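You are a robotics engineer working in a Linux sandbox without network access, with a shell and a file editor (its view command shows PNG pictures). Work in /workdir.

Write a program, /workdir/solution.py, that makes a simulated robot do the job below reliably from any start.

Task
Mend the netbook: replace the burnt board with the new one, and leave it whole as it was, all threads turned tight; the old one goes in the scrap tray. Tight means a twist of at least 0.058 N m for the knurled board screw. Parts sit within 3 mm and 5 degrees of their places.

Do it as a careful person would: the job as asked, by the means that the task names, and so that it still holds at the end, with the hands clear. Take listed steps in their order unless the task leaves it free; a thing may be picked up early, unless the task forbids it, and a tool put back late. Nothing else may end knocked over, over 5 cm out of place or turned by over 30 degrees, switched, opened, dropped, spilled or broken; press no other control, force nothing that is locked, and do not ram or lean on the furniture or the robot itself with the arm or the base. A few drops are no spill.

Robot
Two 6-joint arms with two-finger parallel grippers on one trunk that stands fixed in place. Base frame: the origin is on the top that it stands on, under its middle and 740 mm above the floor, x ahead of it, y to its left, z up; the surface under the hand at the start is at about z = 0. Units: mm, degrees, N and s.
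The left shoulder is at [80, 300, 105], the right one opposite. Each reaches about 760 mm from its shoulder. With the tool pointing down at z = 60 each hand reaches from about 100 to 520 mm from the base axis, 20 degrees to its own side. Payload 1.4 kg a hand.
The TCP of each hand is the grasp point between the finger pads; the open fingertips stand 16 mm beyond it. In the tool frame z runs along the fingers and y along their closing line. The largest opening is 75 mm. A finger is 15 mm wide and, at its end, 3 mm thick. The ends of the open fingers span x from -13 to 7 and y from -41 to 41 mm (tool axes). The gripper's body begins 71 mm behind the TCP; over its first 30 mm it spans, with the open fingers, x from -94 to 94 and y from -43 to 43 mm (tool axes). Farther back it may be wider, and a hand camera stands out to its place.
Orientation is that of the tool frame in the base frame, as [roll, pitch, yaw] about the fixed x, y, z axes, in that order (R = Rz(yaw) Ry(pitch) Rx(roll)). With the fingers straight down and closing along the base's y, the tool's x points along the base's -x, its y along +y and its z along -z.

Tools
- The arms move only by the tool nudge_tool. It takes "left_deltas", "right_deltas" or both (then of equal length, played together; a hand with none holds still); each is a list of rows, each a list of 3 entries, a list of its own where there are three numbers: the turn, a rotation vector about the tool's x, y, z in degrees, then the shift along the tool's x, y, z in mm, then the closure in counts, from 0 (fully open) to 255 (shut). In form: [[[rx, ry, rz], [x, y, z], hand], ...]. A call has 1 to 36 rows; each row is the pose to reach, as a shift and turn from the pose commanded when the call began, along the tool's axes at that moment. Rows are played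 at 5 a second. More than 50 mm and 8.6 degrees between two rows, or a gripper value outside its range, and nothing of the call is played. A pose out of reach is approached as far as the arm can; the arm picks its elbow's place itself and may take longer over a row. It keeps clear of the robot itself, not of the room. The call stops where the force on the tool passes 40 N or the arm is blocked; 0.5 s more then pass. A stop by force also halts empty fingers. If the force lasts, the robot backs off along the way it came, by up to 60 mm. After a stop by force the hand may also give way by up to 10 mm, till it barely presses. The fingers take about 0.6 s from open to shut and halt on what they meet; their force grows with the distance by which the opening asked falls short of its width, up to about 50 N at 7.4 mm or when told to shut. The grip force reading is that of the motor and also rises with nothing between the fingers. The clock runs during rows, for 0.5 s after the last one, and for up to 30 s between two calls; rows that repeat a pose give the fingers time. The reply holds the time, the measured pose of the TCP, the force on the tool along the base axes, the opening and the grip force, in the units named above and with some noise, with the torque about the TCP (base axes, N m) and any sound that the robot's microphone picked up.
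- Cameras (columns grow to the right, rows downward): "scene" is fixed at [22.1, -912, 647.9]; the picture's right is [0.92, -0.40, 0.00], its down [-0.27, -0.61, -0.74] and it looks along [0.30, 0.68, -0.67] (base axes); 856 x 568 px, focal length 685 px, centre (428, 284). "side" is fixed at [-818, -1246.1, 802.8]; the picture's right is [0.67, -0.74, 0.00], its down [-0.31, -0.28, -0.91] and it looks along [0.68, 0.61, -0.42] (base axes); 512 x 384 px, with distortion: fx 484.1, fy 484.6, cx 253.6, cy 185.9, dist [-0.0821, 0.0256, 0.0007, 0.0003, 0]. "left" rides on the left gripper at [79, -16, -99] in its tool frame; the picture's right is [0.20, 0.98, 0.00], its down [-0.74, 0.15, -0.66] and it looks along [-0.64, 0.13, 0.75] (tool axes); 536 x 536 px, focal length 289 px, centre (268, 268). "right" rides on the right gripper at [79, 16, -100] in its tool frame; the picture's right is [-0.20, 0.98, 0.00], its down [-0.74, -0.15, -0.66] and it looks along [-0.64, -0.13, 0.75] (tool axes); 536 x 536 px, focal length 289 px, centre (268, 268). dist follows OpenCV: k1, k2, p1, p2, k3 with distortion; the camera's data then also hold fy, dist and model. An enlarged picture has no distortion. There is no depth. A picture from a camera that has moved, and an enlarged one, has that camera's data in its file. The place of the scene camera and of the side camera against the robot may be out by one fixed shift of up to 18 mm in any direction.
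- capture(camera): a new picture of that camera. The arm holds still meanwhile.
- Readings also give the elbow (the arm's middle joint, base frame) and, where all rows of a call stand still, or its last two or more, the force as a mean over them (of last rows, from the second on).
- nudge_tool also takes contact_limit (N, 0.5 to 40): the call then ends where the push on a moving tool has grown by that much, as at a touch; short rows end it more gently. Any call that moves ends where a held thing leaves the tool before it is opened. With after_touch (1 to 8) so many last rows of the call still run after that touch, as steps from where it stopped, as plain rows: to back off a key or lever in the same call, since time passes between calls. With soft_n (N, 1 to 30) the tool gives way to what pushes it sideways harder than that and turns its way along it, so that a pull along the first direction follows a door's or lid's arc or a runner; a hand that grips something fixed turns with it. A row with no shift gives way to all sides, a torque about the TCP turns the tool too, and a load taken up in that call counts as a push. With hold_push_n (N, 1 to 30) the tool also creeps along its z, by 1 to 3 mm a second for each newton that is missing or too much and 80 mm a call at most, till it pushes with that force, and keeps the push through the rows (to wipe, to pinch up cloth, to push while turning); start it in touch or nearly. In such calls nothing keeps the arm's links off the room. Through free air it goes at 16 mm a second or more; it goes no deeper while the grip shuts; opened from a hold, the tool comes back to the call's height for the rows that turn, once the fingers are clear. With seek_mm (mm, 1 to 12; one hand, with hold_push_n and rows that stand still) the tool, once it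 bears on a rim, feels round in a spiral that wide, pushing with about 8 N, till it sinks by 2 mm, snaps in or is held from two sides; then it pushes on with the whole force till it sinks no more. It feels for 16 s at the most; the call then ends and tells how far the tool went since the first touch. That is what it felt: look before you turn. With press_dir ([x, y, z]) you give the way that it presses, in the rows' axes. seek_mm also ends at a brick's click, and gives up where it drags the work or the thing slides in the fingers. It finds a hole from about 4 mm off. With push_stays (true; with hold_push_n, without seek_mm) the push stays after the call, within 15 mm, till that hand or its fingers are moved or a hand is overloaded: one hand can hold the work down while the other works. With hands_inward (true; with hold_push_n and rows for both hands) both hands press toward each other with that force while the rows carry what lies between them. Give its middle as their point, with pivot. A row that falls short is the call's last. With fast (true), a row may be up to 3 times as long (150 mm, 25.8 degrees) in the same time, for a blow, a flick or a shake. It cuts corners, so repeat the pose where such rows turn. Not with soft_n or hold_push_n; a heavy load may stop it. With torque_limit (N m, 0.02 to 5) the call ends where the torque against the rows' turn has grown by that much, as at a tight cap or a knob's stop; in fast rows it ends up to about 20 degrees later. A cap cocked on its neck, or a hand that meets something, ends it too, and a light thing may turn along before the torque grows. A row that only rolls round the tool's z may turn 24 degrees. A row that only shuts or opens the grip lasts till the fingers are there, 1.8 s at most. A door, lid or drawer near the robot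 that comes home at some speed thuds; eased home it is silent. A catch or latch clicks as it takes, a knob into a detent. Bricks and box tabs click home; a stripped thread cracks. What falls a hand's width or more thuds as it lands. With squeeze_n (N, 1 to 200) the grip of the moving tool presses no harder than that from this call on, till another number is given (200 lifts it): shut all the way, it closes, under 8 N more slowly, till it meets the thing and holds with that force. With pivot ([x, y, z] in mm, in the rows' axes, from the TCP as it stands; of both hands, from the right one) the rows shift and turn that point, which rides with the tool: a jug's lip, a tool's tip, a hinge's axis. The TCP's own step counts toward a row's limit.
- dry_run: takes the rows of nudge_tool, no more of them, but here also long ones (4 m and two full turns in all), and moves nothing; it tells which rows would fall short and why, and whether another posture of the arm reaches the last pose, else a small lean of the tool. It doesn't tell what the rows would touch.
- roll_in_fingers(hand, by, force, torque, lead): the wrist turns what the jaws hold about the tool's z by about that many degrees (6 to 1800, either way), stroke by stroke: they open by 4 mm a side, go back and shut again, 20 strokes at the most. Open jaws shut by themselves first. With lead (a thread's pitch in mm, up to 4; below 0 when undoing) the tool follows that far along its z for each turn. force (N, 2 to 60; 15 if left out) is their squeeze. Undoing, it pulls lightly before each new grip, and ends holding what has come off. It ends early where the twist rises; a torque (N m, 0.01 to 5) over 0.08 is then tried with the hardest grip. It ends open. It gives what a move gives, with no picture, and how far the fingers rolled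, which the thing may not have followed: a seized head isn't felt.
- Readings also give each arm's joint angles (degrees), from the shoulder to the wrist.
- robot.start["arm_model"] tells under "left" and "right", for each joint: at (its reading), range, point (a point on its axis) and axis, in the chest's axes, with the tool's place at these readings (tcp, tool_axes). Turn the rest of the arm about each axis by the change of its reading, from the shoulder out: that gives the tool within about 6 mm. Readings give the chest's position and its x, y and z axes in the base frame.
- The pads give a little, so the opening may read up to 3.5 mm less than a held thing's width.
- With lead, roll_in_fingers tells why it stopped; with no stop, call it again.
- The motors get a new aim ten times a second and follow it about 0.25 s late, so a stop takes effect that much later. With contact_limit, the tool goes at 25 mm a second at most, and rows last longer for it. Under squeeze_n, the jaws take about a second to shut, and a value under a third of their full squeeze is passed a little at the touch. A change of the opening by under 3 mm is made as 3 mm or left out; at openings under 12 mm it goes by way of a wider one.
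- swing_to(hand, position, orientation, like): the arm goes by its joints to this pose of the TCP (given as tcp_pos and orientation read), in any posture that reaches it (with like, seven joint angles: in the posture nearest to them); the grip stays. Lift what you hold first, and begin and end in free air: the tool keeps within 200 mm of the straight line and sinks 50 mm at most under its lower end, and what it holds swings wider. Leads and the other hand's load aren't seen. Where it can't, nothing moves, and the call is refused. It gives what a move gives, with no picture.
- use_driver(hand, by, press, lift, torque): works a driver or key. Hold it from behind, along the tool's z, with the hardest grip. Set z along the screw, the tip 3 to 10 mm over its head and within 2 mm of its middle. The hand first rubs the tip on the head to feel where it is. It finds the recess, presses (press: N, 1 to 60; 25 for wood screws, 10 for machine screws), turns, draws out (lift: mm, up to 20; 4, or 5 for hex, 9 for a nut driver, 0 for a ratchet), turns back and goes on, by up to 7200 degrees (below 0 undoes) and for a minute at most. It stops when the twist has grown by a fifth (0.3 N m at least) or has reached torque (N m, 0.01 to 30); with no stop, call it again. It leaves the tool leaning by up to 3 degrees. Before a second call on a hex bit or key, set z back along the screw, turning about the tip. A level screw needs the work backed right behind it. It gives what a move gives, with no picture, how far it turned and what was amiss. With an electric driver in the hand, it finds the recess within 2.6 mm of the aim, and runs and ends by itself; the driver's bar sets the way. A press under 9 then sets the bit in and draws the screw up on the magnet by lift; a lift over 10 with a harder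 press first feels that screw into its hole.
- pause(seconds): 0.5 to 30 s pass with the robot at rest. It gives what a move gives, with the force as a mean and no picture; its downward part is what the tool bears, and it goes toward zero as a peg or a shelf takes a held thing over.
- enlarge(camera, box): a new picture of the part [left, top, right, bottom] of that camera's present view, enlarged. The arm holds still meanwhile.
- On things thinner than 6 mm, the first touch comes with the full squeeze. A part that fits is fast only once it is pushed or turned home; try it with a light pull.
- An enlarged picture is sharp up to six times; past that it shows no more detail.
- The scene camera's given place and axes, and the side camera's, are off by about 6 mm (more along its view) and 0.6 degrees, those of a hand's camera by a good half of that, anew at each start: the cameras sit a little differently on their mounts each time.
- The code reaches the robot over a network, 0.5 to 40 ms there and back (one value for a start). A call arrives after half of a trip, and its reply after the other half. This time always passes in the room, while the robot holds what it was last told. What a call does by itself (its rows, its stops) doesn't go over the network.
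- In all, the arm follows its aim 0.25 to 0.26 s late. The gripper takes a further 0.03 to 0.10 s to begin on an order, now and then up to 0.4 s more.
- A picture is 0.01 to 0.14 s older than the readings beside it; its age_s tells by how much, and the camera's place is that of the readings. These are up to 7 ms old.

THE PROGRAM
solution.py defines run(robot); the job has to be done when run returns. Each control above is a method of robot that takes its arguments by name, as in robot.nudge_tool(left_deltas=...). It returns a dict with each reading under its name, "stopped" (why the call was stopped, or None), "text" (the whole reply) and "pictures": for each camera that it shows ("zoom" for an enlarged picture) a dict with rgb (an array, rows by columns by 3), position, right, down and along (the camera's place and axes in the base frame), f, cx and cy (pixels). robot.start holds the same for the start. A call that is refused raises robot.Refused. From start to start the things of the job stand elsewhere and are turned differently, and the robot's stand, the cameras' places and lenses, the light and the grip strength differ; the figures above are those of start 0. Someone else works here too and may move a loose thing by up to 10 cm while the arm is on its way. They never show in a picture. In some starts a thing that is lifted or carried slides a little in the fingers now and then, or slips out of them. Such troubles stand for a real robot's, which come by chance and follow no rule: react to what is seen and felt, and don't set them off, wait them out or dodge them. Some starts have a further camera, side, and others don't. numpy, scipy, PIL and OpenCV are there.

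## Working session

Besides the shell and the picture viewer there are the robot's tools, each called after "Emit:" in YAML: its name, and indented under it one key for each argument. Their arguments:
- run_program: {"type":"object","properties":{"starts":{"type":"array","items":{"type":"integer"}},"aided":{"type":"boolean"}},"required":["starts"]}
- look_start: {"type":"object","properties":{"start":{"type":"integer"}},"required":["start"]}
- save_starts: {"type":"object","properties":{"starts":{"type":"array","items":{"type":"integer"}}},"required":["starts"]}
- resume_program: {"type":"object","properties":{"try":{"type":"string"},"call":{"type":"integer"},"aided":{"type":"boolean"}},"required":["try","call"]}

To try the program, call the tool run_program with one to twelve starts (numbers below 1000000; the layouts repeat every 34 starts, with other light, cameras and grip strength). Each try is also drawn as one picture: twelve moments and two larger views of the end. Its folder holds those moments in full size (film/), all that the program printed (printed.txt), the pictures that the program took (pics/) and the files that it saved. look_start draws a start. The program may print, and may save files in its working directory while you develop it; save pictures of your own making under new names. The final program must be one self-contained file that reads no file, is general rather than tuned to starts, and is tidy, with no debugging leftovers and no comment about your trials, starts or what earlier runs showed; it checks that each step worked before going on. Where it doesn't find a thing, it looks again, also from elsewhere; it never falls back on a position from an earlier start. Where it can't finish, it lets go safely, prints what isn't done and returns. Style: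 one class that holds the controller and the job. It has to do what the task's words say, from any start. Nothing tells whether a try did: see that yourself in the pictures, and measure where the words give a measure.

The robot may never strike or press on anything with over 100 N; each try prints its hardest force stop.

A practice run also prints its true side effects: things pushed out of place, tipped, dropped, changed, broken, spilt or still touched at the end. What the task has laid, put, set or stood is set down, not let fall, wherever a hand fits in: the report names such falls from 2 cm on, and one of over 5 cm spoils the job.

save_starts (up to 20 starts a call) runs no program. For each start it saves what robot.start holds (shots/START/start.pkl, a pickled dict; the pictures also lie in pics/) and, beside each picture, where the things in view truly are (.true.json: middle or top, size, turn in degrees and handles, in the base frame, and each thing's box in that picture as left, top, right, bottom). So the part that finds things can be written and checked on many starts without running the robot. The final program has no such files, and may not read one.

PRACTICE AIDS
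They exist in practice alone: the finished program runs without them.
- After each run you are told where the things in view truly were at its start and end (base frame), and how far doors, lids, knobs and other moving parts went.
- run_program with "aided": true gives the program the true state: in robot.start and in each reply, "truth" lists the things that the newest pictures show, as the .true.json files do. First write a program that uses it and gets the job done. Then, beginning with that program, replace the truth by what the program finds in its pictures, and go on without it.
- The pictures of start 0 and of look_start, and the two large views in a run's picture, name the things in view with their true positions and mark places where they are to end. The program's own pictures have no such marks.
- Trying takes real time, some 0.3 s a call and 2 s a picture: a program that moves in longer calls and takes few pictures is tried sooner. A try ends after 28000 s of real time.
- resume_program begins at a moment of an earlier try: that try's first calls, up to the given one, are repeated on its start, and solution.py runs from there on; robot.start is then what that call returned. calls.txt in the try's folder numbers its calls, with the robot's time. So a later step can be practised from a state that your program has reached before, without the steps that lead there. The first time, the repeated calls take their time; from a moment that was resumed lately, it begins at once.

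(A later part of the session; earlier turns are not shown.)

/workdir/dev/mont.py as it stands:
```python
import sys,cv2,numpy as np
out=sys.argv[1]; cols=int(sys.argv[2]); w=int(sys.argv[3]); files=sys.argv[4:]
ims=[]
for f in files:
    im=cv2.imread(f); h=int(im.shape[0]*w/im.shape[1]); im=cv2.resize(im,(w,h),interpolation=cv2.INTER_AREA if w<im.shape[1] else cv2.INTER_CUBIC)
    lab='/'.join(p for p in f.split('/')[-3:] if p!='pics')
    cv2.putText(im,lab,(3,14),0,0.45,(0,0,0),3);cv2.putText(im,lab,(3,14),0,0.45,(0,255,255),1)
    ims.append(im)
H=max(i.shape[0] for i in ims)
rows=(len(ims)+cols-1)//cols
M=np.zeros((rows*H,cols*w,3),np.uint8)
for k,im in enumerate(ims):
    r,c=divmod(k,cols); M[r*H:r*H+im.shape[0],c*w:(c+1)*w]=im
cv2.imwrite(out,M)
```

View /workdir/view/m1.jpg

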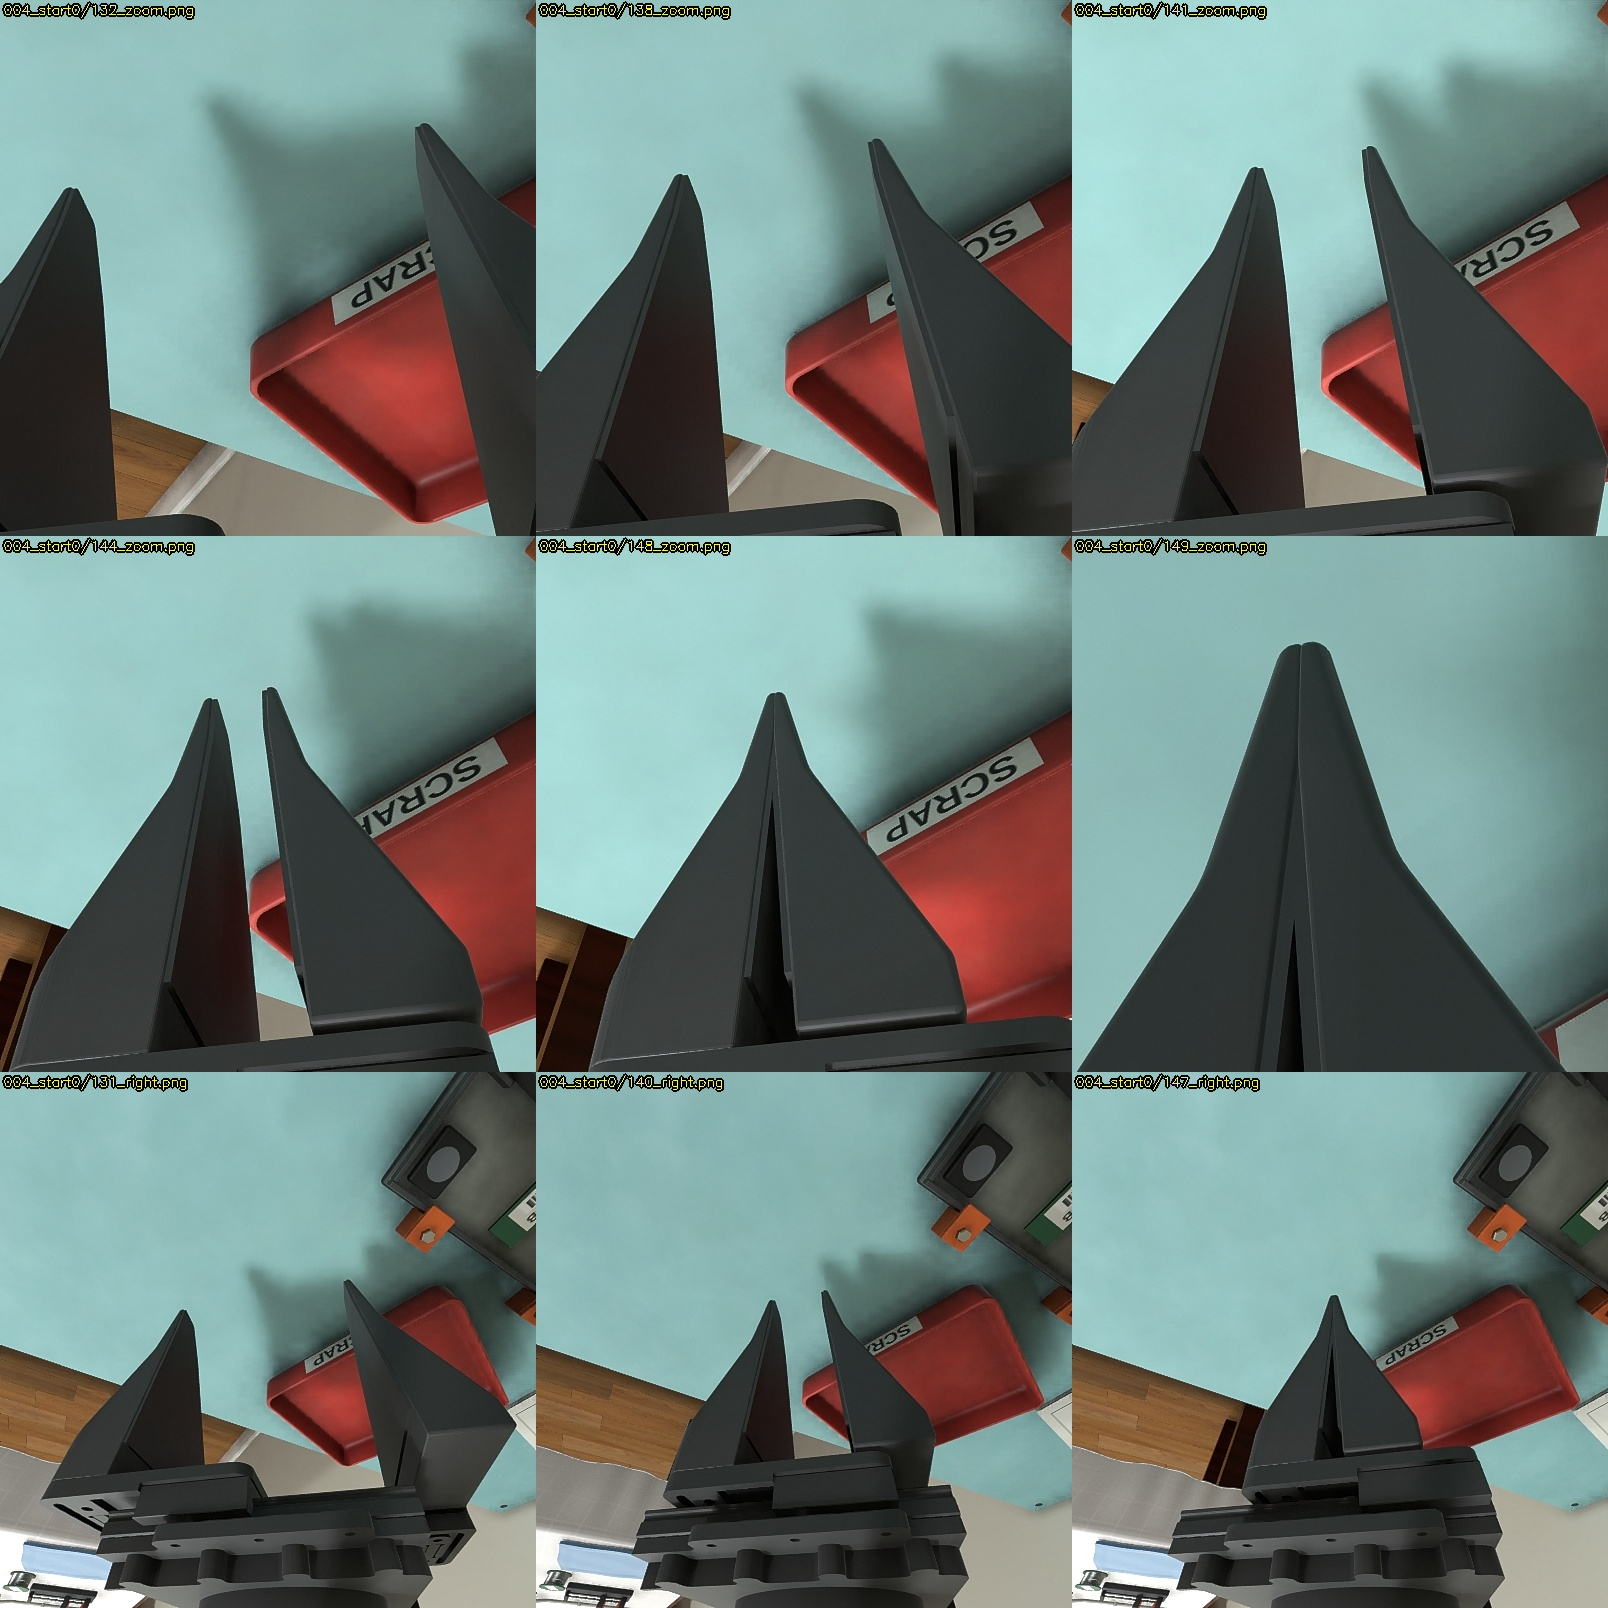

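View /workdir/view/m2.jpg

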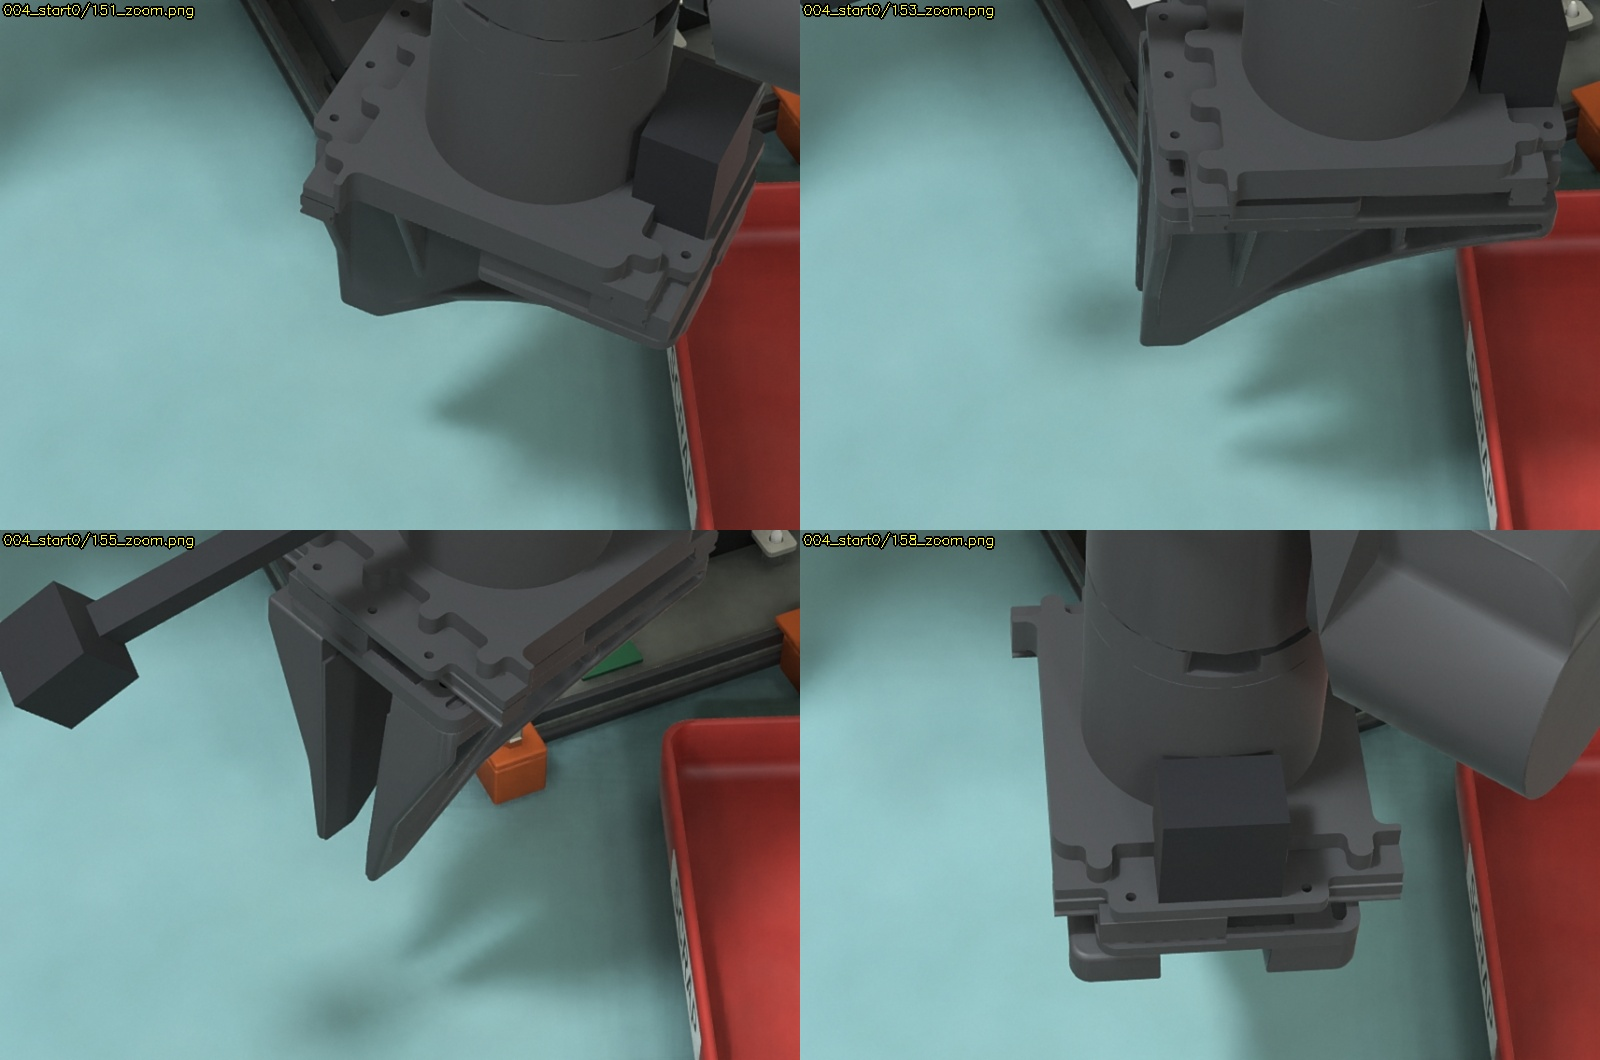

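```bash
cd /workdir && cat > dev/ba.py <<'E'
import numpy as np, cv2, pickle, sys
from scipy.spatial.transform import Rotation as Rot
from scipy.optimize import least_squares
from scipy.sparse import lil_matrix
shots,log=pickle.load(open('runs/004_start0/data1.pkl','rb'))
shots=shots[:36]
sift=cv2.SIFT_create(contrastThreshold=0.02,enable_precise_upscale=True)
def Rc(p):
    U,_,V=np.linalg.svd(np.stack([p['right'],p['down'],p['along']],1)); return U@V
F=[]
for i,p in enumerate(shots):
    k,d=sift.detectAndCompute(cv2.cvtColor(p['rgb'],cv2.COLOR_RGB2GRAY),None)
    uv=np.array([q.pt for q in k])+0.5
    n=np.c_[(uv-[p['cx'],p['cy']])/p['f'],np.ones(len(uv))]
    ray=n@Rc(p).T; X=p['position']+ray*((18-p['position'][2])/ray[:,2])[:,None]
    ok=(ray[:,2]<0)&(abs(X[:,0]-330)<110)&(abs(X[:,1]+257)<150)&(n[:,1]<0.4)
    F.append((n[ok,:2],d[ok],X[ok]))
par={}
def find(a):
    while par.setdefault(a,a)!=a: a=par[a]
    return a
bf=cv2.BFMatcher()
for i in range(36):
    for j in range(i+1,36):
        if len(F[i][0])<10 or len(F[j][0])<10: continue
        m=[a for a,b in bf.knnMatch(F[i][1],F[j][1],k=2) if a.distance<0.75*b.distance and np.linalg.norm(F[i][2][a.queryIdx]-F[j][2][a.trainIdx])<25]
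        if len(m)<12: continue
        a=F[i][0][[x.queryIdx for x in m]]; b=F[j][0][[x.trainIdx for x in m]]
        if i//2==j//2:
            d=(a-b); inl=np.linalg.norm(d,axis=1)<1/289; print('zoom-1x offset px',np.round(d[inl].mean(0)*289,3),inl.sum(),end='; ')
        else:
            E,inl=cv2.findEssentialMat(a,b,np.eye(3),cv2.RANSAC,0.999,0.7/400); inl=inl.ravel()>0
        for x,o in zip(m,inl):
            if o: par[find((i,x.queryIdx))]=find((j,x.trainIdx))
tr={}
for a in list(par): tr.setdefault(find(a),[]).append(a)
tr=[t for t in tr.values() if len(set(i//2 for i,_ in t))>=3 and len(set(i for i,_ in t))==len(t)]
print('\ntracks',len(tr))
obs=np.array([(k,i//2,shots[i]['f'],*F[i][0][j]) for k,t in enumerate(tr) for i,j in t])
X0=np.array([np.mean([F[i][2][j] for i,j in t],0) for t in tr])
C0=np.array([shots[2*i]['position'] for i in range(18)]); R0=np.array([Rc(shots[2*i]) for i in range(18)])
K=obs[:,0].astype(int); I=obs[:,1].astype(int)
C=C0.copy();R=R0.copy();X=X0.copy()
import scipy.sparse as sp, scipy.sparse.linalg as spl
for it in range(40):
    P=np.einsum('nji,nj->ni',R[I],X[K]-C[I]); r=(P[:,:2]/P[:,2:]-obs[:,3:])*obs[:,2:3]
    e=np.linalg.norm(r,axis=1); s=max(0.4,20*0.75**it); w=1/np.sqrt(1+(e/s)**2)
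    D=np.zeros((len(P),2,3)); D[:,0,0]=D[:,1,1]=1/P[:,2]; D[:,:,2]=-P[:,:2]/P[:,2:]**2; D*=(obs[:,2]*w)[:,None,None]
    JX=np.einsum('nab,ncb->nac',D,R[I]); Jw=np.cross(JX,(X[K]-C[I])[:,None,:])
    rows=np.repeat(np.arange(2*len(P)),9); cols=np.repeat(np.c_[6*I[:,None]+np.arange(6),108+3*K[:,None]+np.arange(3)],2,0).ravel()
    J=sp.csr_matrix((np.concatenate([-JX,Jw,JX],2).ravel(),(rows,cols)))
    H=J.T@J+sp.diags(np.r_[np.tile([1e-2]*3+[1]*3,18),np.full(3*len(X),1e-3)])
    d=-spl.spsolve(H.tocsc(),J.T@(r*w[:,None]).ravel())
    C+=d[:108].reshape(-1,6)[:,:3]; R=Rot.from_rotvec(d[:108].reshape(-1,6)[:,3:]).as_matrix()@R; X+=d[108:].reshape(-1,3)
print('median err',np.median(e),np.bincount(I[e<1]))
good=np.array([np.max(e[K==k])<0.8 and (K==k).sum()>=5 for k in range(len(X))])
pickle.dump((C,R,X,good,C0,R0),open('dev/ba1.pkl','wb'))
E
python3 dev/ba.py; cat > dev/ba2.py <<'E'
import numpy as np, cv2, pickle
from scipy.spatial.transform import Rotation as Rot
C,R,X,good,C0,R0=pickle.load(open('dev/ba1.pkl','rb'))
shots,log=pickle.load(open('runs/004_start0/data1.pkl','rb'))
a=C-C.mean(0); b=C0-C0.mean(0); Q=Rot.align_vectors(b,a)[0].as_matrix(); s=np.sum(b*(a@Q.T))/np.sum(a*a)
X=s*(X-C.mean(0))@Q.T+C0.mean(0); C=s*a@Q.T+C0.mean(0); R=Q@R
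B=X[good&(abs(X[:,0]-366)<48)&(abs(X[:,1]+219)<63)]
best=None
rng=np.random.default_rng(0)
for i in range(500):
    p=B[rng.choice(len(B),3,False)]; n=np.cross(p[1]-p[0],p[2]-p[0]); n/=np.linalg.norm(n)+1e-9; inl=abs((B-p[0])@n)<0.3
    if np.linalg.norm(n)>.9 and (best is None or inl.sum()>best.sum()): best=inl
m=B[best].mean(0); n=np.linalg.svd(B[best]-m)[2][2]; n*=np.sign(n[2]); print(best.sum(),len(B),m,n)
Q=Rot.align_vectors([[0,0,1]],[n])[0].as_matrix(); o=np.r_[m[:2],16.6]
X=(X-m)@Q.T+o; C=(C-m)@Q.T+o; R=Q@R
pickle.dump((C,R,X,good),open('dev/ba2.pkl','wb'))
h,e=np.histogram(X[good,2],np.arange(0,32,0.5)); print([(a,int(b)) for a,b in zip(e.tolist(),h) if b>2])
E
python3 dev/ba2.py
```

```text
zoom-1x offset px [0.02  0.035] 170; zoom-1x offset px [-0.02   0.004] 148; zoom-1x offset px [ 0.023 -0.015] 153; zoom-1x offset px [0.052 0.049] 116; zoom-1x offset px [ 0.079 -0.061] 79; zoom-1x offset px [-0.014 -0.013] 153; zoom-1x offset px [0.006 0.018] 149; zoom-1x offset px [ 0.022 -0.011] 116; zoom-1x offset px [-0.027 -0.045] 152; zoom-1x offset px [0.048 0.005] 89; zoom-1x offset px [-0.003 -0.003] 124; zoom-1x offset px [ 0.099 -0.018] 102; zoom-1x offset px [0.143 0.086] 197; zoom-1x offset px [0.007 0.054] 126; zoom-1x offset px [-0.063  0.009] 68; zoom-1x offset px [0.001 0.049] 149; zoom-1x offset px [ 0.049 -0.034] 69; zoom-1x offset px [ 0.028 -0.004] 165; 
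tracks 998
median err 0.2478225808377713 [579 560 558 349 171 394 378 285 336 206 327 158 503 294  91 291  84 447]
31 53 [ 345.65665895 -238.92561391   13.05987178] [-0.04584975 -0.01357506  0.9988561 ]
[(11.0, 3), (11.5, 22), (12.0, 6), (15.5, 4), (16.0, 17), (16.5, 23), (17.0, 5), (18.0, 3), (26.0, 5), (26.5, 136), (27.0, 3)]
```

```bash
cd /workdir && cat > dev/ortho.py <<'E'
import numpy as np, cv2, pickle
def ortho(p,C,R,z,xr,yr,s):
    # picture: up=+x, left=+y
    xs=xr[1]-(np.arange(int((xr[1]-xr[0])*s))+.5)/s; ys=yr[1]-(np.arange(int((yr[1]-yr[0])*s))+.5)/s
    G=np.stack(np.broadcast_arrays(xs[:,None],ys[None,:],z),-1)
    P=(G-C)@R; u=p['cx']+p['f']*P[...,0]/P[...,2]-.5; v=p['cy']+p['f']*P[...,1]/P[...,2]-.5
    return cv2.remap(p['rgb'][...,::-1].copy(),u.astype('f4'),v.astype('f4'),cv2.INTER_CUBIC)
def grid(im,xr,yr,s,st=10):
    im=im.copy()
    for x in range(int(np.ceil(xr[0]/st))*st,int(xr[1])+1,st):
        v=int(round((xr[1]-x)*s-.5)); cv2.putText(im,str(x),(0,v+4),0,0.4,(0,0,0),3); cv2.putText(im,str(x),(0,v+4),0,0.4,(0,255,255),1)
        for y in range(int(np.ceil(yr[0]/st))*st,int(yr[1])+1,st):
            u=int(round((yr[1]-y)*s-.5)); cv2.drawMarker(im,(u,v),(255,0,255),cv2.MARKER_CROSS,5,1)
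    for y in range(int(np.ceil(yr[0]/st))*st,int(yr[1])+1,st):
        u=int(round((yr[1]-y)*s-.5)); cv2.putText(im,str(y),(u-12,10),0,0.35,(0,0,0),3); cv2.putText(im,str(y),(u-12,10),0,0.35,(0,255,255),1)
    return im
E
cat > dev/o1.py <<'E'
import sys; sys.path.insert(0,'dev')
from ortho import *
C,R,X,good=pickle.load(open('dev/ba2.pkl','rb')); shots,log=pickle.load(open('runs/004_start0/data1.pkl','rb'))
xr=(230,440); yr=(-420,-110)
cv2.imwrite('view/m1.jpg',np.vstack([grid(ortho(shots[i],C[i//2],R[i//2],16.6,xr,yr,4),xr,yr,4) for i in (0,24)]))
E
python3 dev/o1.py;  python3 dev/mont.py view/m2.jpg 4 480 $(ls runs/004_start0/pics/*zoom.png | sed -n '4,5p;7,8p;10,12p;14,18p')
```

```text
(no output)
```

View /workdir/view/m1.jpg

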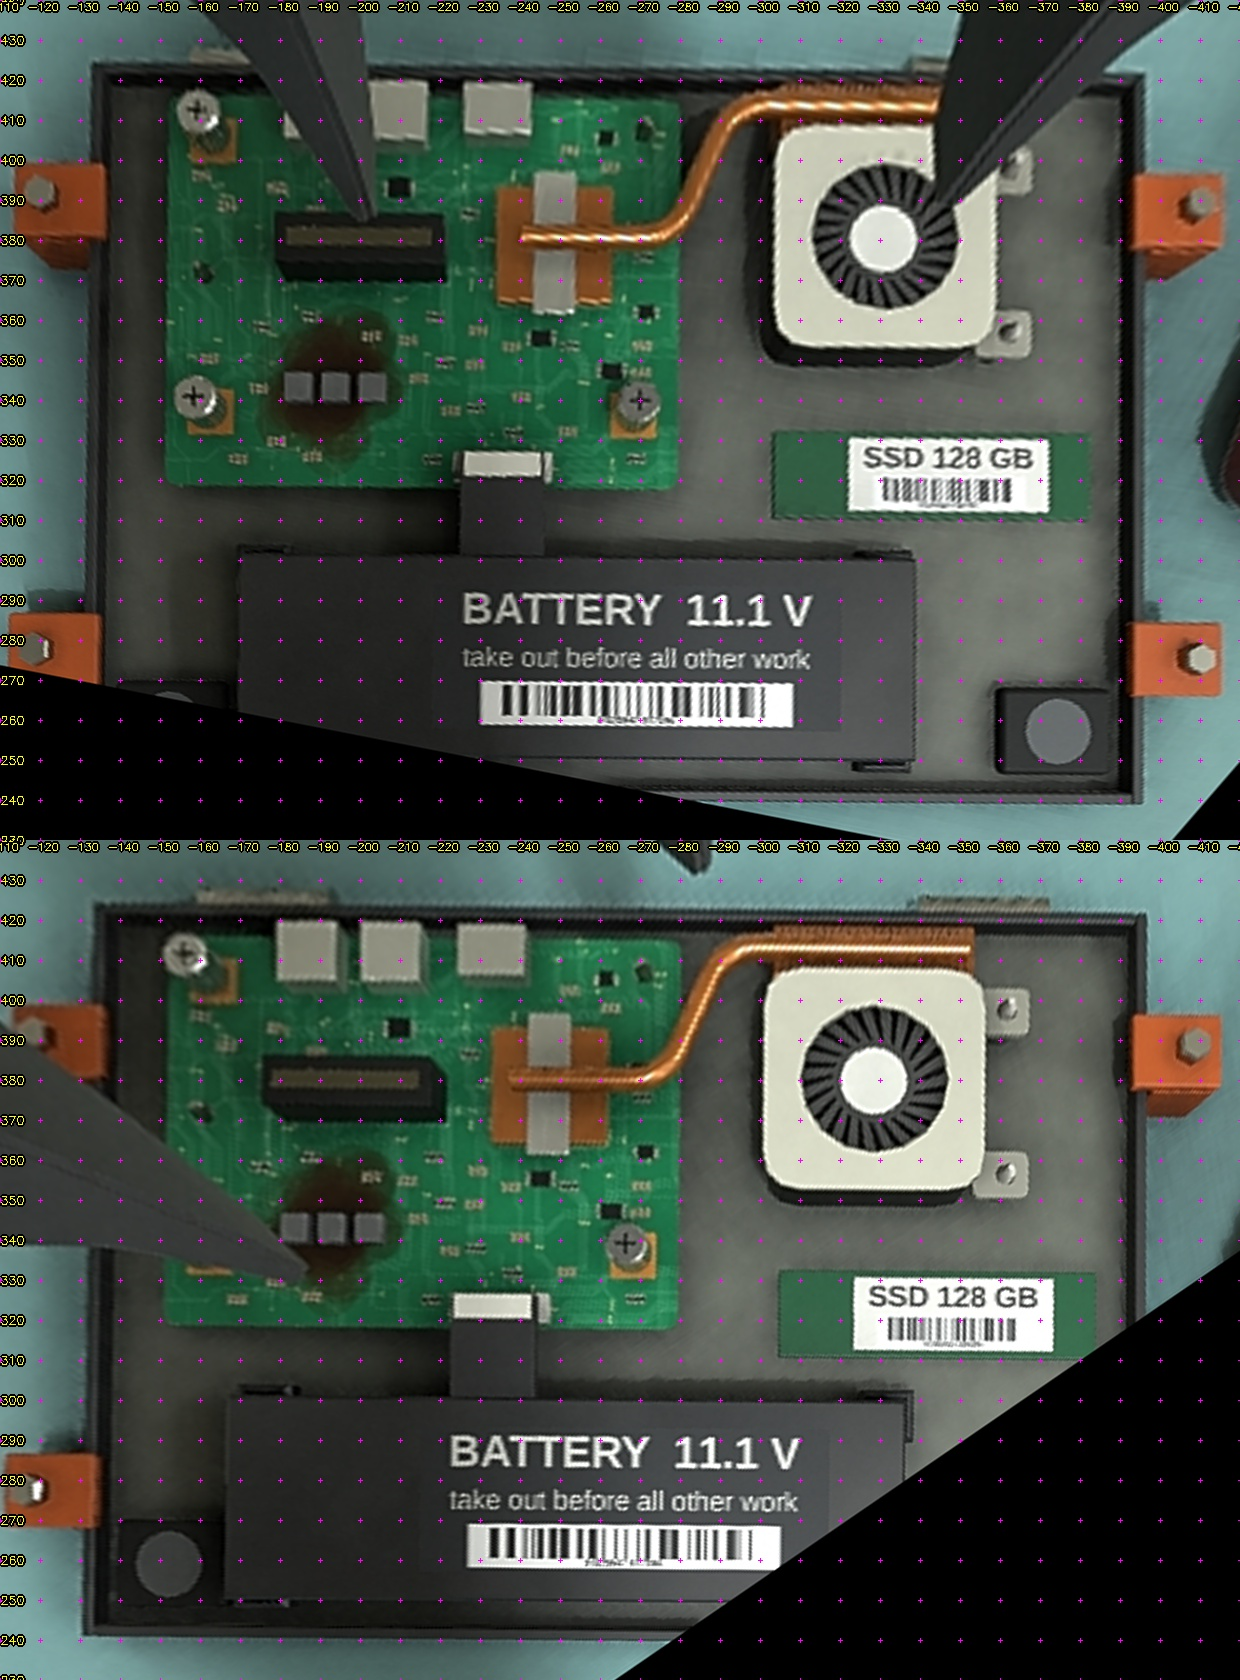

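View /workdir/view/m2.jpg

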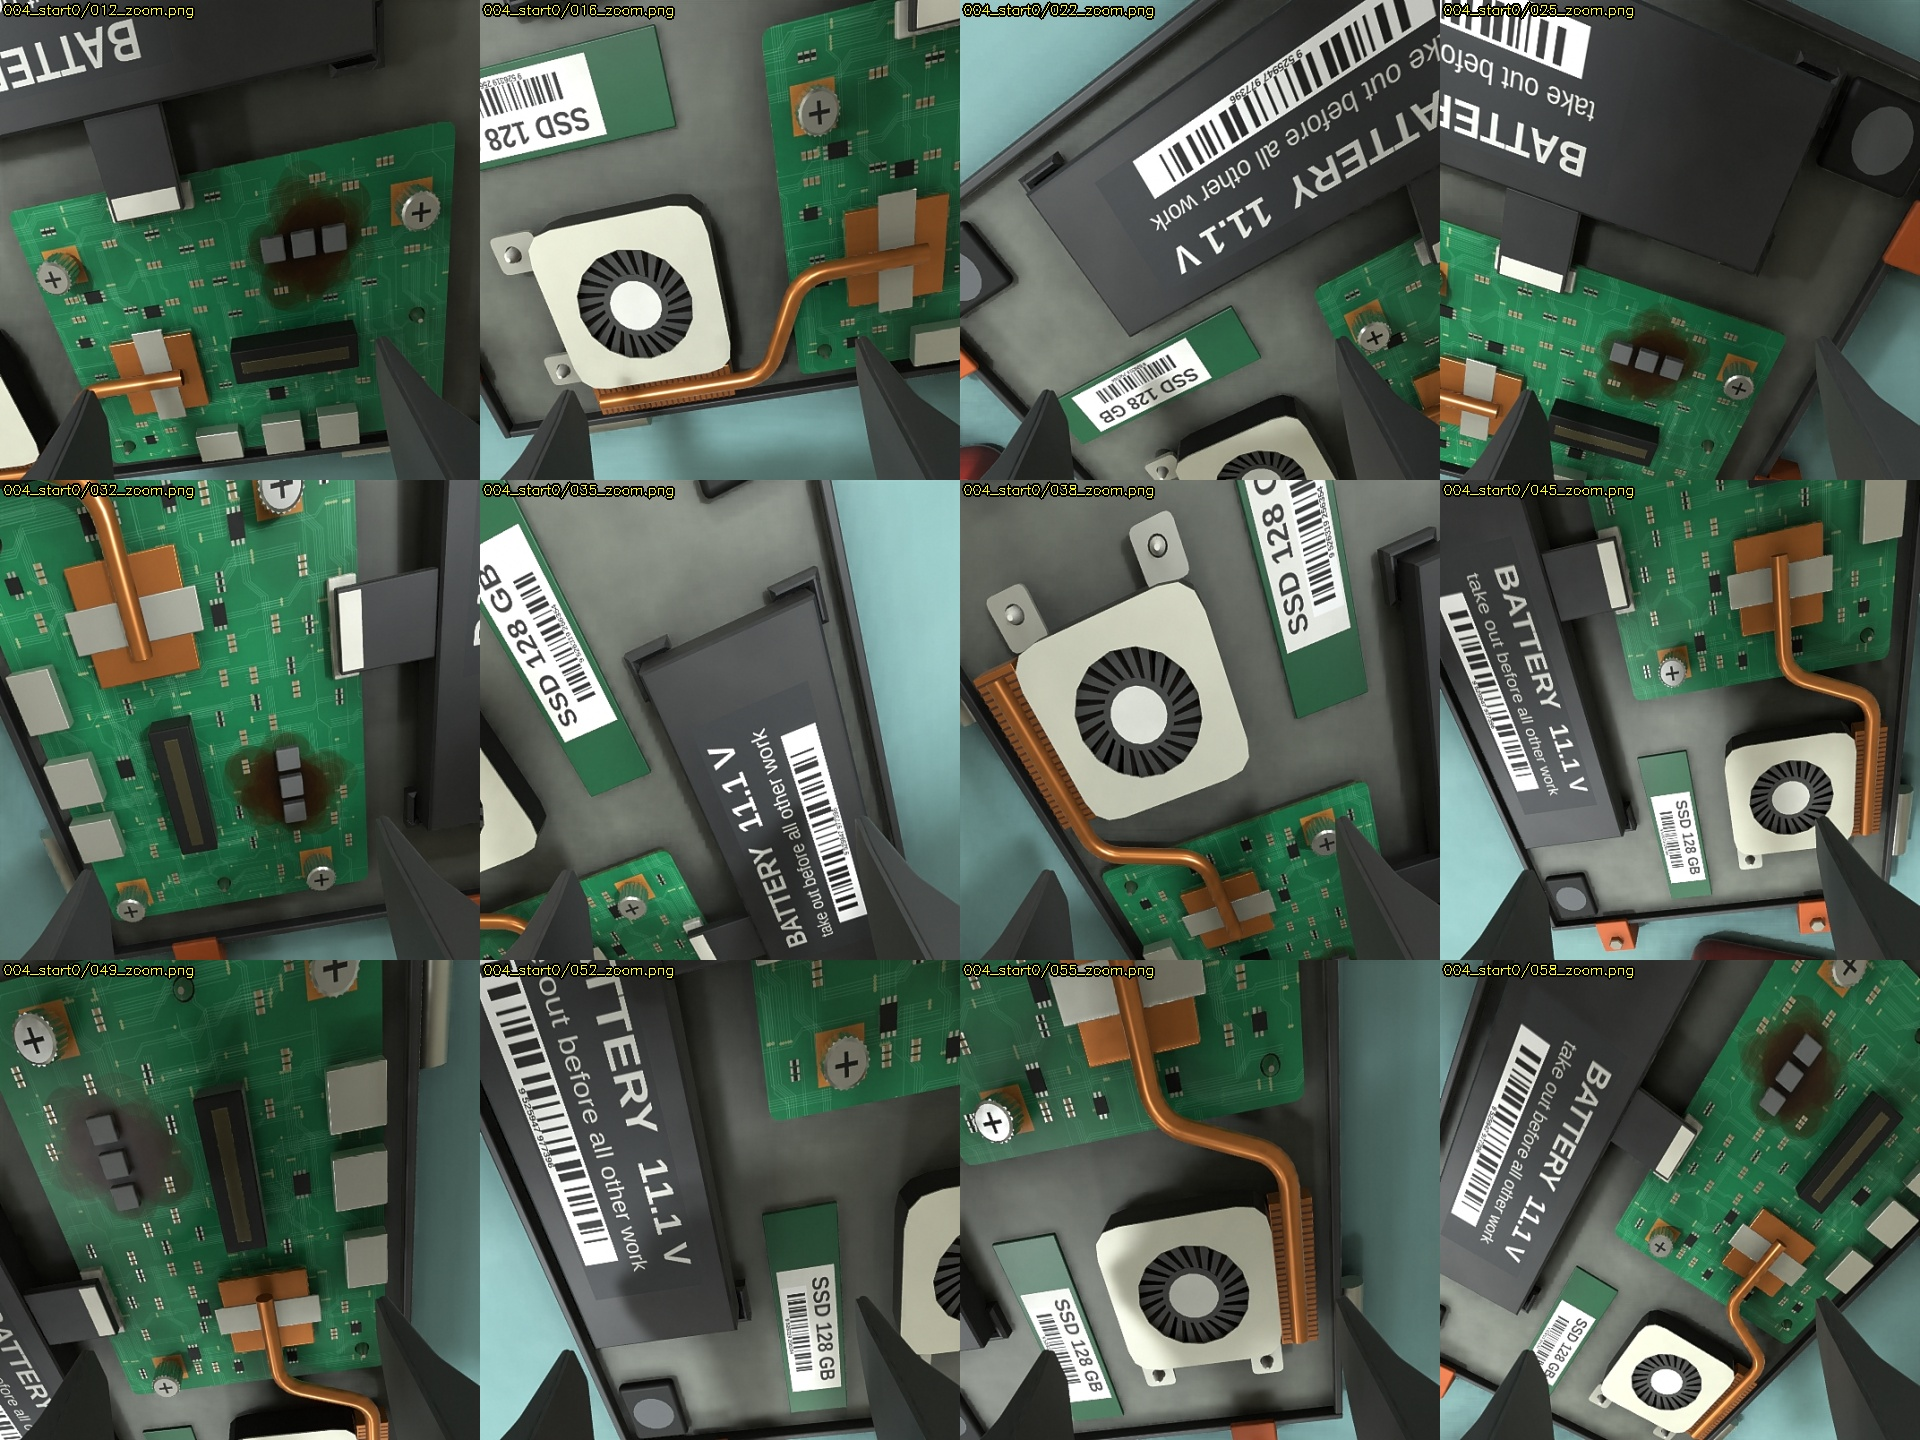

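```bash
cd /workdir && cat > dev/refine.py <<'E'
"""multi-view refinement of outline parameters"""
import numpy as np, cv2, pickle
from scipy.spatial.transform import Rotation as Rot
import scipy.sparse as sp, scipy.sparse.linalg as spl
def channels(rgb):
    f=cv2.GaussianBlur(rgb.astype('f4'),(0,0),0.7); return f
KW={'light':(.33,.34,.33),'dark':(-.33,-.34,-.33),'green':(-.8,1,-.2),'orange':(1,-.5,-.5),'nogreen':(.8,-1,.2),'pale':(1,0,0),'black':(0,-1,0)}
def pts(c,par,n=None):
    if c['t']=='rect':
        x0,x1,y0,y1,z=par; r=c.get('r',0.6); P=[];N=[]
        if 'n' not in c: c['n']=(max(2,int((x1-x0-2*r)/1.0)),max(2,int((y1-y0-2*r)/1.0)))
        xs=np.linspace(x0+r,x1-r,c['n'][0]); ys=np.linspace(y0+r,y1-r,c['n'][1]); sd=c.get('s','xXyY')
        for k,x,sg in (('x',x0,-1),('X',x1,1)):
            if k in sd: P+=[(x,y,z) for y in ys]; N+=[(sg,0,0)]*len(ys)
        for k,y,sg in (('y',y0,-1),('Y',y1,1)):
            if k in sd: P+=[(x,y,z) for x in xs]; N+=[(0,sg,0)]*len(xs)
        return np.array(P),np.array(N,float)
    x,y,r,z=par
    if 'n' not in c: c['n']=max(16,int(6*r))
    a=np.arange(c['n'])*2*np.pi/c['n']; N=np.c_[np.cos(a),np.sin(a),0*a]
    return N*r+[x,y,z],N
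def pr(p,C,R,X):
    P=(X-C)@R; return P[:,:2]/P[:,2:]*p['f']+[p['cx'],p['cy']],P[:,2]
def search(p,C,R,c,reach):
    X,N=pts(c,c['p']); u,d=pr(p,C,R,X); T=np.cross([0,0,1],N); t=pr(p,C,R,X+.1*T)[0]-u; t/=np.linalg.norm(t,axis=1)[:,None]
    n=np.c_[t[:,1],-t[:,0]]; n*=np.sign(np.sum(n*(pr(p,C,R,X+.1*N)[0]-u),1))[:,None]
    L=int(np.clip(reach*p['f']/np.median(d),2,40))+1; s=np.arange(-L,L+.1,.5)
    G=(u[:,None]+n[:,None]*s[None,:,None]-.5).astype('f4')
    if 'ch' not in p: p['ch']=channels(p['rgb'])
    V=cv2.remap(p['ch'],G[...,0],G[...,1],cv2.INTER_LINEAR); v=V@np.array(KW[c['k']]); g=(v[:,:-4]-v[:,4:])
    sc=g*(1-.4*(s[2:-2]/L)**2); j=np.clip(sc.argmax(1),1,g.shape[1]-2); i=np.arange(len(j)); a,b,cc=g[i,j-1],g[i,j],g[i,j+1]
    off=s[j+2]+.5*np.clip(.5*(a-cc)/np.minimum(a-2*b+cc,-1e-6),-1,1)
    h,w=p['rgb'].shape[:2]
    ok=(b>c.get('min',7))&(b>=a*.97)&(b>=cc*.97)&(u>3).all(1)&(u[:,0]<w-3)&(u[:,1]<h-3)&(d>20)
    if c.get('far'): ok&=np.sum((X-C)*N,1)>0
    if c.get('near'): ok&=np.sum((X-C)*N,1)<0
    return ok,u+n*off[:,None],n
def refine(views,C,R,cs,sched,pw=(1e-2,10)):
    # views: list of (picture, pose index)
    nv=len(C); st=np.cumsum([6*nv]+[len(c['p']) for c in cs])
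    for reach,sig,free in sched:
        M=[[search(p,C[k],R[k],c,reach) for c in cs] for p,k in views]
        for it in range(4):
            H=np.zeros((st[-1],st[-1])); b=np.zeros(st[-1]); E=[[] for c in cs]
            for ci,c in enumerate(cs):
                XA=pts(c,c['p'])[0]; dX=np.stack([pts(c,c['p']+e)[0]-XA for e in np.eye(len(c['p']))],-1)
                for (p,k),m in zip(views,M):
                    ok,uv,n=m[ci]
                    if ok.sum()<2 or c['name'].split('.')[0] in p.get('absent',()): continue
                    X=XA[ok];n=n[ok];P=(X-C[k])@R[k]; r=np.sum((pr(p,C[k],R[k],X)[0]-uv[ok])*n,1)
                    g=np.c_[n,-np.sum(n*P[:,:2],1)/P[:,2]]*(p['f']/P[:,2:])@R[k].T
                    mm=r*P[:,2]/p['f']; E[ci]+=list(mm); w=1/(1+(mm/sig)**2)**2/np.maximum(1,p['f']/P[:,2]/5)**2
                    J=np.c_[-g,np.cross(g,X-C[k]),np.einsum('na,nab->nb',g,dX[ok])]; idx=np.r_[6*k:6*k+6,st[ci]:st[ci+1]]
                    H[np.ix_(idx,idx)]+=J.T@(J*w[:,None]); b[idx]+=J.T@(w*r)
            D=np.r_[np.tile([pw[0]]*3+[pw[1]]*3,nv)*(1 if free else 1e14),np.concatenate([np.where(np.array(c.get('fix',[0]*len(c['p'])))>0,1e12,.3) for c in cs])]
            d=-np.linalg.solve(H+np.diag(D),b); dd=d[:6*nv].reshape(-1,6)
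            C+=dd[:,:3]; R[:]=Rot.from_rotvec(dd[:,3:]).as_matrix()@R
            for ci,c in enumerate(cs): c['p']=c['p']+d[st[ci]:st[ci+1]]
    for c,e in zip(cs,E):
        p=c['p']; e=np.abs(e)
        s='c(%.2f,%.2f) size(%.2f,%.2f) z %.2f'%((p[0]+p[1])/2,(p[2]+p[3])/2,p[1]-p[0],p[3]-p[2],p[4]) if c['t']=='rect' else 'c(%.2f,%.2f) r %.2f z %.2f'%tuple(p)
        print('%-16s %s  n %d med %.2f'%(c['name'],s,len(e),np.median(e) if len(e) else -1))
def draw(p,C,R,cs,s=2):
    im=cv2.resize(p['rgb'][...,::-1],None,fx=s,fy=s,interpolation=cv2.INTER_CUBIC)
    for c in cs:
        for u in pr(p,C,R,pts(c,c['p'])[0])[0]:
            if abs(u).max()<5000: cv2.circle(im,(int(u[0]*s),int(u[1]*s)),1,(255,0,255),-1)
    return im
E
cat > dev/r1.py <<'E'
import sys; sys.path.insert(0,'dev')
from refine import *
C,R,X,good=pickle.load(open('dev/ba2.pkl','rb')); shots,log=pickle.load(open('runs/004_start0/data1.pkl','rb'))
Q=Rot.from_euler('z',0.3,degrees=True).as_matrix()
toN=lambda X:(np.array(X)-[367,-215.6,16.6])/1.016@Q.T+[35,48,16.6]
C=toN(C); R=Q@R
def px(u,v,z):
    P=toN([440-v/4,-110-u/4,16.6]); return C[0]+(P-C[0])*(C[0][2]-z)/(C[0][2]-16.6)
cs=[]
def rect(name,k,u0,u1,v0,v1,z,**kw):
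    a=px(u1,v1,z);b=px(u0,v0,z); cs.append(dict(name=name,t='rect',k=k,p=np.array([a[0],b[0],a[1],b[1],z]),**kw))
def circ(name,k,u,v,r,z,**kw):
    a=px(u,v,z); cs.append(dict(name=name,t='circ',k=k,p=np.array([a[0],a[1],r,z]),**kw))
cs.append(dict(name='board',t='rect',k='green',p=np.array([-13,83,-15,111,16.6]),r=4,fix=[1]*5,far=1))
cs[-1]['fix']=[1,0,1,1,1]
cs.append(dict(name='board.near',t='rect',k='green',p=np.array([-13,83,-15,111,16.6]),r=4,near=1))
for i,b in enumerate([(188,234,390,435),(190,235,117,162),(611,656,393,438)]): rect('board.pad%d'%i,'orange',*b,16.7,fix=[0,0,0,0,1])
rect('board.slot','black',275,443,213,255,27.6,far=1,r=1); rect('board.gold','pale',285,433,226,245,27.7,min=4)
rect('board.slotfoot','black',279,446,242,283,16.6,near=1,r=1)
rect('board.port0','pale',464,531,83,135,21,far=1); rect('board.port1','pale',367,427,82,140,23,far=1); rect('board.port2','pale',284,344,82,140,23,far=1)
for i,u in enumerate((285,322,359)): rect('board.coil%d'%i,'light',u,u+26,373,400,20)
for i,u in enumerate([(198,110),(195,397),(639,401)]): circ('screw.%d'%i,'light',*u,4.8,28.4,far=1)
rect('cooler.top','light',774,996,124,349,25.5,r=9); circ('cooler.disc','dark',884,237,17,25.6); circ('cooler.hub','light',884,238,7.8,26)
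rect('cooler.plate','orange',497,611,187,301,21.5); rect('cooler.strap','light',533,575,172,311,23)
rect('cooler.ear0','light',976,1031,311,357,14,r=2.5,s='xXy');rect('cooler.ear1','light',976,1031,147,193,14,r=2.5,s='xXy')
rect('ssd','green',773,1089,432,519,11.7); rect('ssd.label','light',848,1049,438,513,11.7)
rect('battery.top','dark',238,915,554,759,26.4,far=1,min=3,r=2); rect('battery.code','light',480,793,682,726,26.5); rect('battery.plug','light',462,543,451,475,24)
for i,b in enumerate([(1131,1222,174,249),(1129,1220,622,695),(15,106,164,238),(8,99,613,687)]): rect('clamp.%d'%i,'orange',*b,21,far=1,r=1.5)
circ('spk.0','light',1058,731,8,16); circ('spk.1','light',169,723,8,16)
rect('case','dark',88,1143,66,803,19,far=1,r=3)
views=[(shots[i],i//2) for i in range(36)]
refine(views,C,R,cs,[(2.5,1,0),(2,.7,0),(1.5,.5,1),(1,.3,1),(.7,.2,1),(.7,.2,1)])
pickle.dump((C,R,cs),open('dev/r1.pkl','wb'))
cv2.imwrite('view/m1.jpg',np.vstack([np.hstack([draw(shots[i],C[i//2],R[i//2],cs,1.6) for i in r]) for r in ((7,23),(26,29))]))
E
time python3 dev/r1.py
```

```text
board            c(35.03,48.00) size(96.06,126.00) z 16.60  n 5254 med 0.04
board.near       c(35.06,47.73) size(96.13,125.45) z 16.46  n 2404 med 0.04
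board.pad0       c(5.05,99.92) size(11.26,11.23) z 16.70  n 585 med 0.11
board.pad1       c(72.00,99.91) size(11.30,11.32) z 16.70  n 484 med 0.13
board.pad2       c(5.06,-4.01) size(11.24,11.25) z 16.70  n 973 med 0.08
board.slot       c(43.03,61.97) size(11.93,39.83) z 27.08  n 1049 med 0.05
board.gold       c(43.00,61.93) size(4.11,34.10) z 27.65  n 1760 med 0.05
board.slotfoot   c(42.67,63.39) size(11.14,42.67) z 16.94  n 1067 med 0.06
board.port0      c(77.00,29.95) size(12.02,16.02) z 22.38  n 711 med 0.05
board.port1      c(75.83,53.94) size(14.40,14.08) z 22.84  n 553 med 0.06
board.port2      c(75.80,73.94) size(14.49,14.08) z 22.83  n 404 med 0.06
board.coil0      c(10.48,77.83) size(6.93,6.57) z 19.46  n 511 med 0.07
board.coil1      c(10.50,68.87) size(6.94,6.59) z 19.43  n 510 med 0.06
board.coil2      c(10.53,59.89) size(6.90,6.57) z 19.37  n 482 med 0.05
screw.0          c(72.03,99.90) r 4.94 z 27.50  n 238 med 0.09
screw.1          c(5.22,100.08) r 4.92 z 26.88  n 265 med 0.15
screw.2          c(5.06,-3.99) r 4.17 z 28.30  n 466 med 0.09
cooler.top       c(45.03,-61.92) size(52.28,52.19) z 25.96  n 3475 med 0.05
cooler.disc      c(45.02,-61.94) r 17.25 z 25.96  n 2532 med 0.09
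cooler.hub       c(45.02,-61.93) r 7.85 z 24.94  n 1128 med 0.04
cooler.plate     c(45.00,15.97) size(28.11,28.04) z 20.64  n 2456 med 0.08
cooler.strap     c(44.98,15.93) size(34.04,9.94) z 21.70  n 2192 med 0.08
cooler.ear0      c(25.04,-95.29) size(11.21,10.32) z 19.06  n 502 med 0.04
cooler.ear1      c(64.98,-95.20) size(11.21,10.50) z 19.06  n 353 med 0.05
ssd              c(-7.95,-79.93) size(21.87,79.71) z 11.69  n 4767 med 0.07
ssd.label        c(-7.91,-83.90) size(18.10,50.07) z 12.21  n 3319 med 0.04
battery.top      c(-54.80,10.18) size(48.21,160.65) z 25.08  n 3377 med 0.14
battery.code     c(-65.77,-4.03) size(10.23,72.98) z 26.39  n 4032 med 0.04
battery.plug     c(-9.20,27.95) size(5.61,18.09) z 24.71  n 1293 med 0.04
clamp.0          c(54.63,-135.41) size(20.32,24.49) z 18.56  n 396 med 0.08
clamp.1          c(-53.88,-135.58) size(17.94,24.81) z 18.22  n 371 med 0.07
clamp.2          c(55.31,135.77) size(19.01,23.80) z 18.63  n 415 med 0.07
clamp.3          c(-53.92,136.30) size(17.86,22.78) z 18.60  n 320 med 0.07
spk.0            c(-71.78,-109.79) r 8.01 z 15.30  n 563 med 0.05
spk.1            c(-71.92,109.95) r 8.03 z 15.29  n 443 med 0.04
case             c(0.99,1.30) size(181.77,259.24) z 15.43  n 10712 med 0.06
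real	0m6.007s
user	0m5.772s
sys	0m0.227s
```

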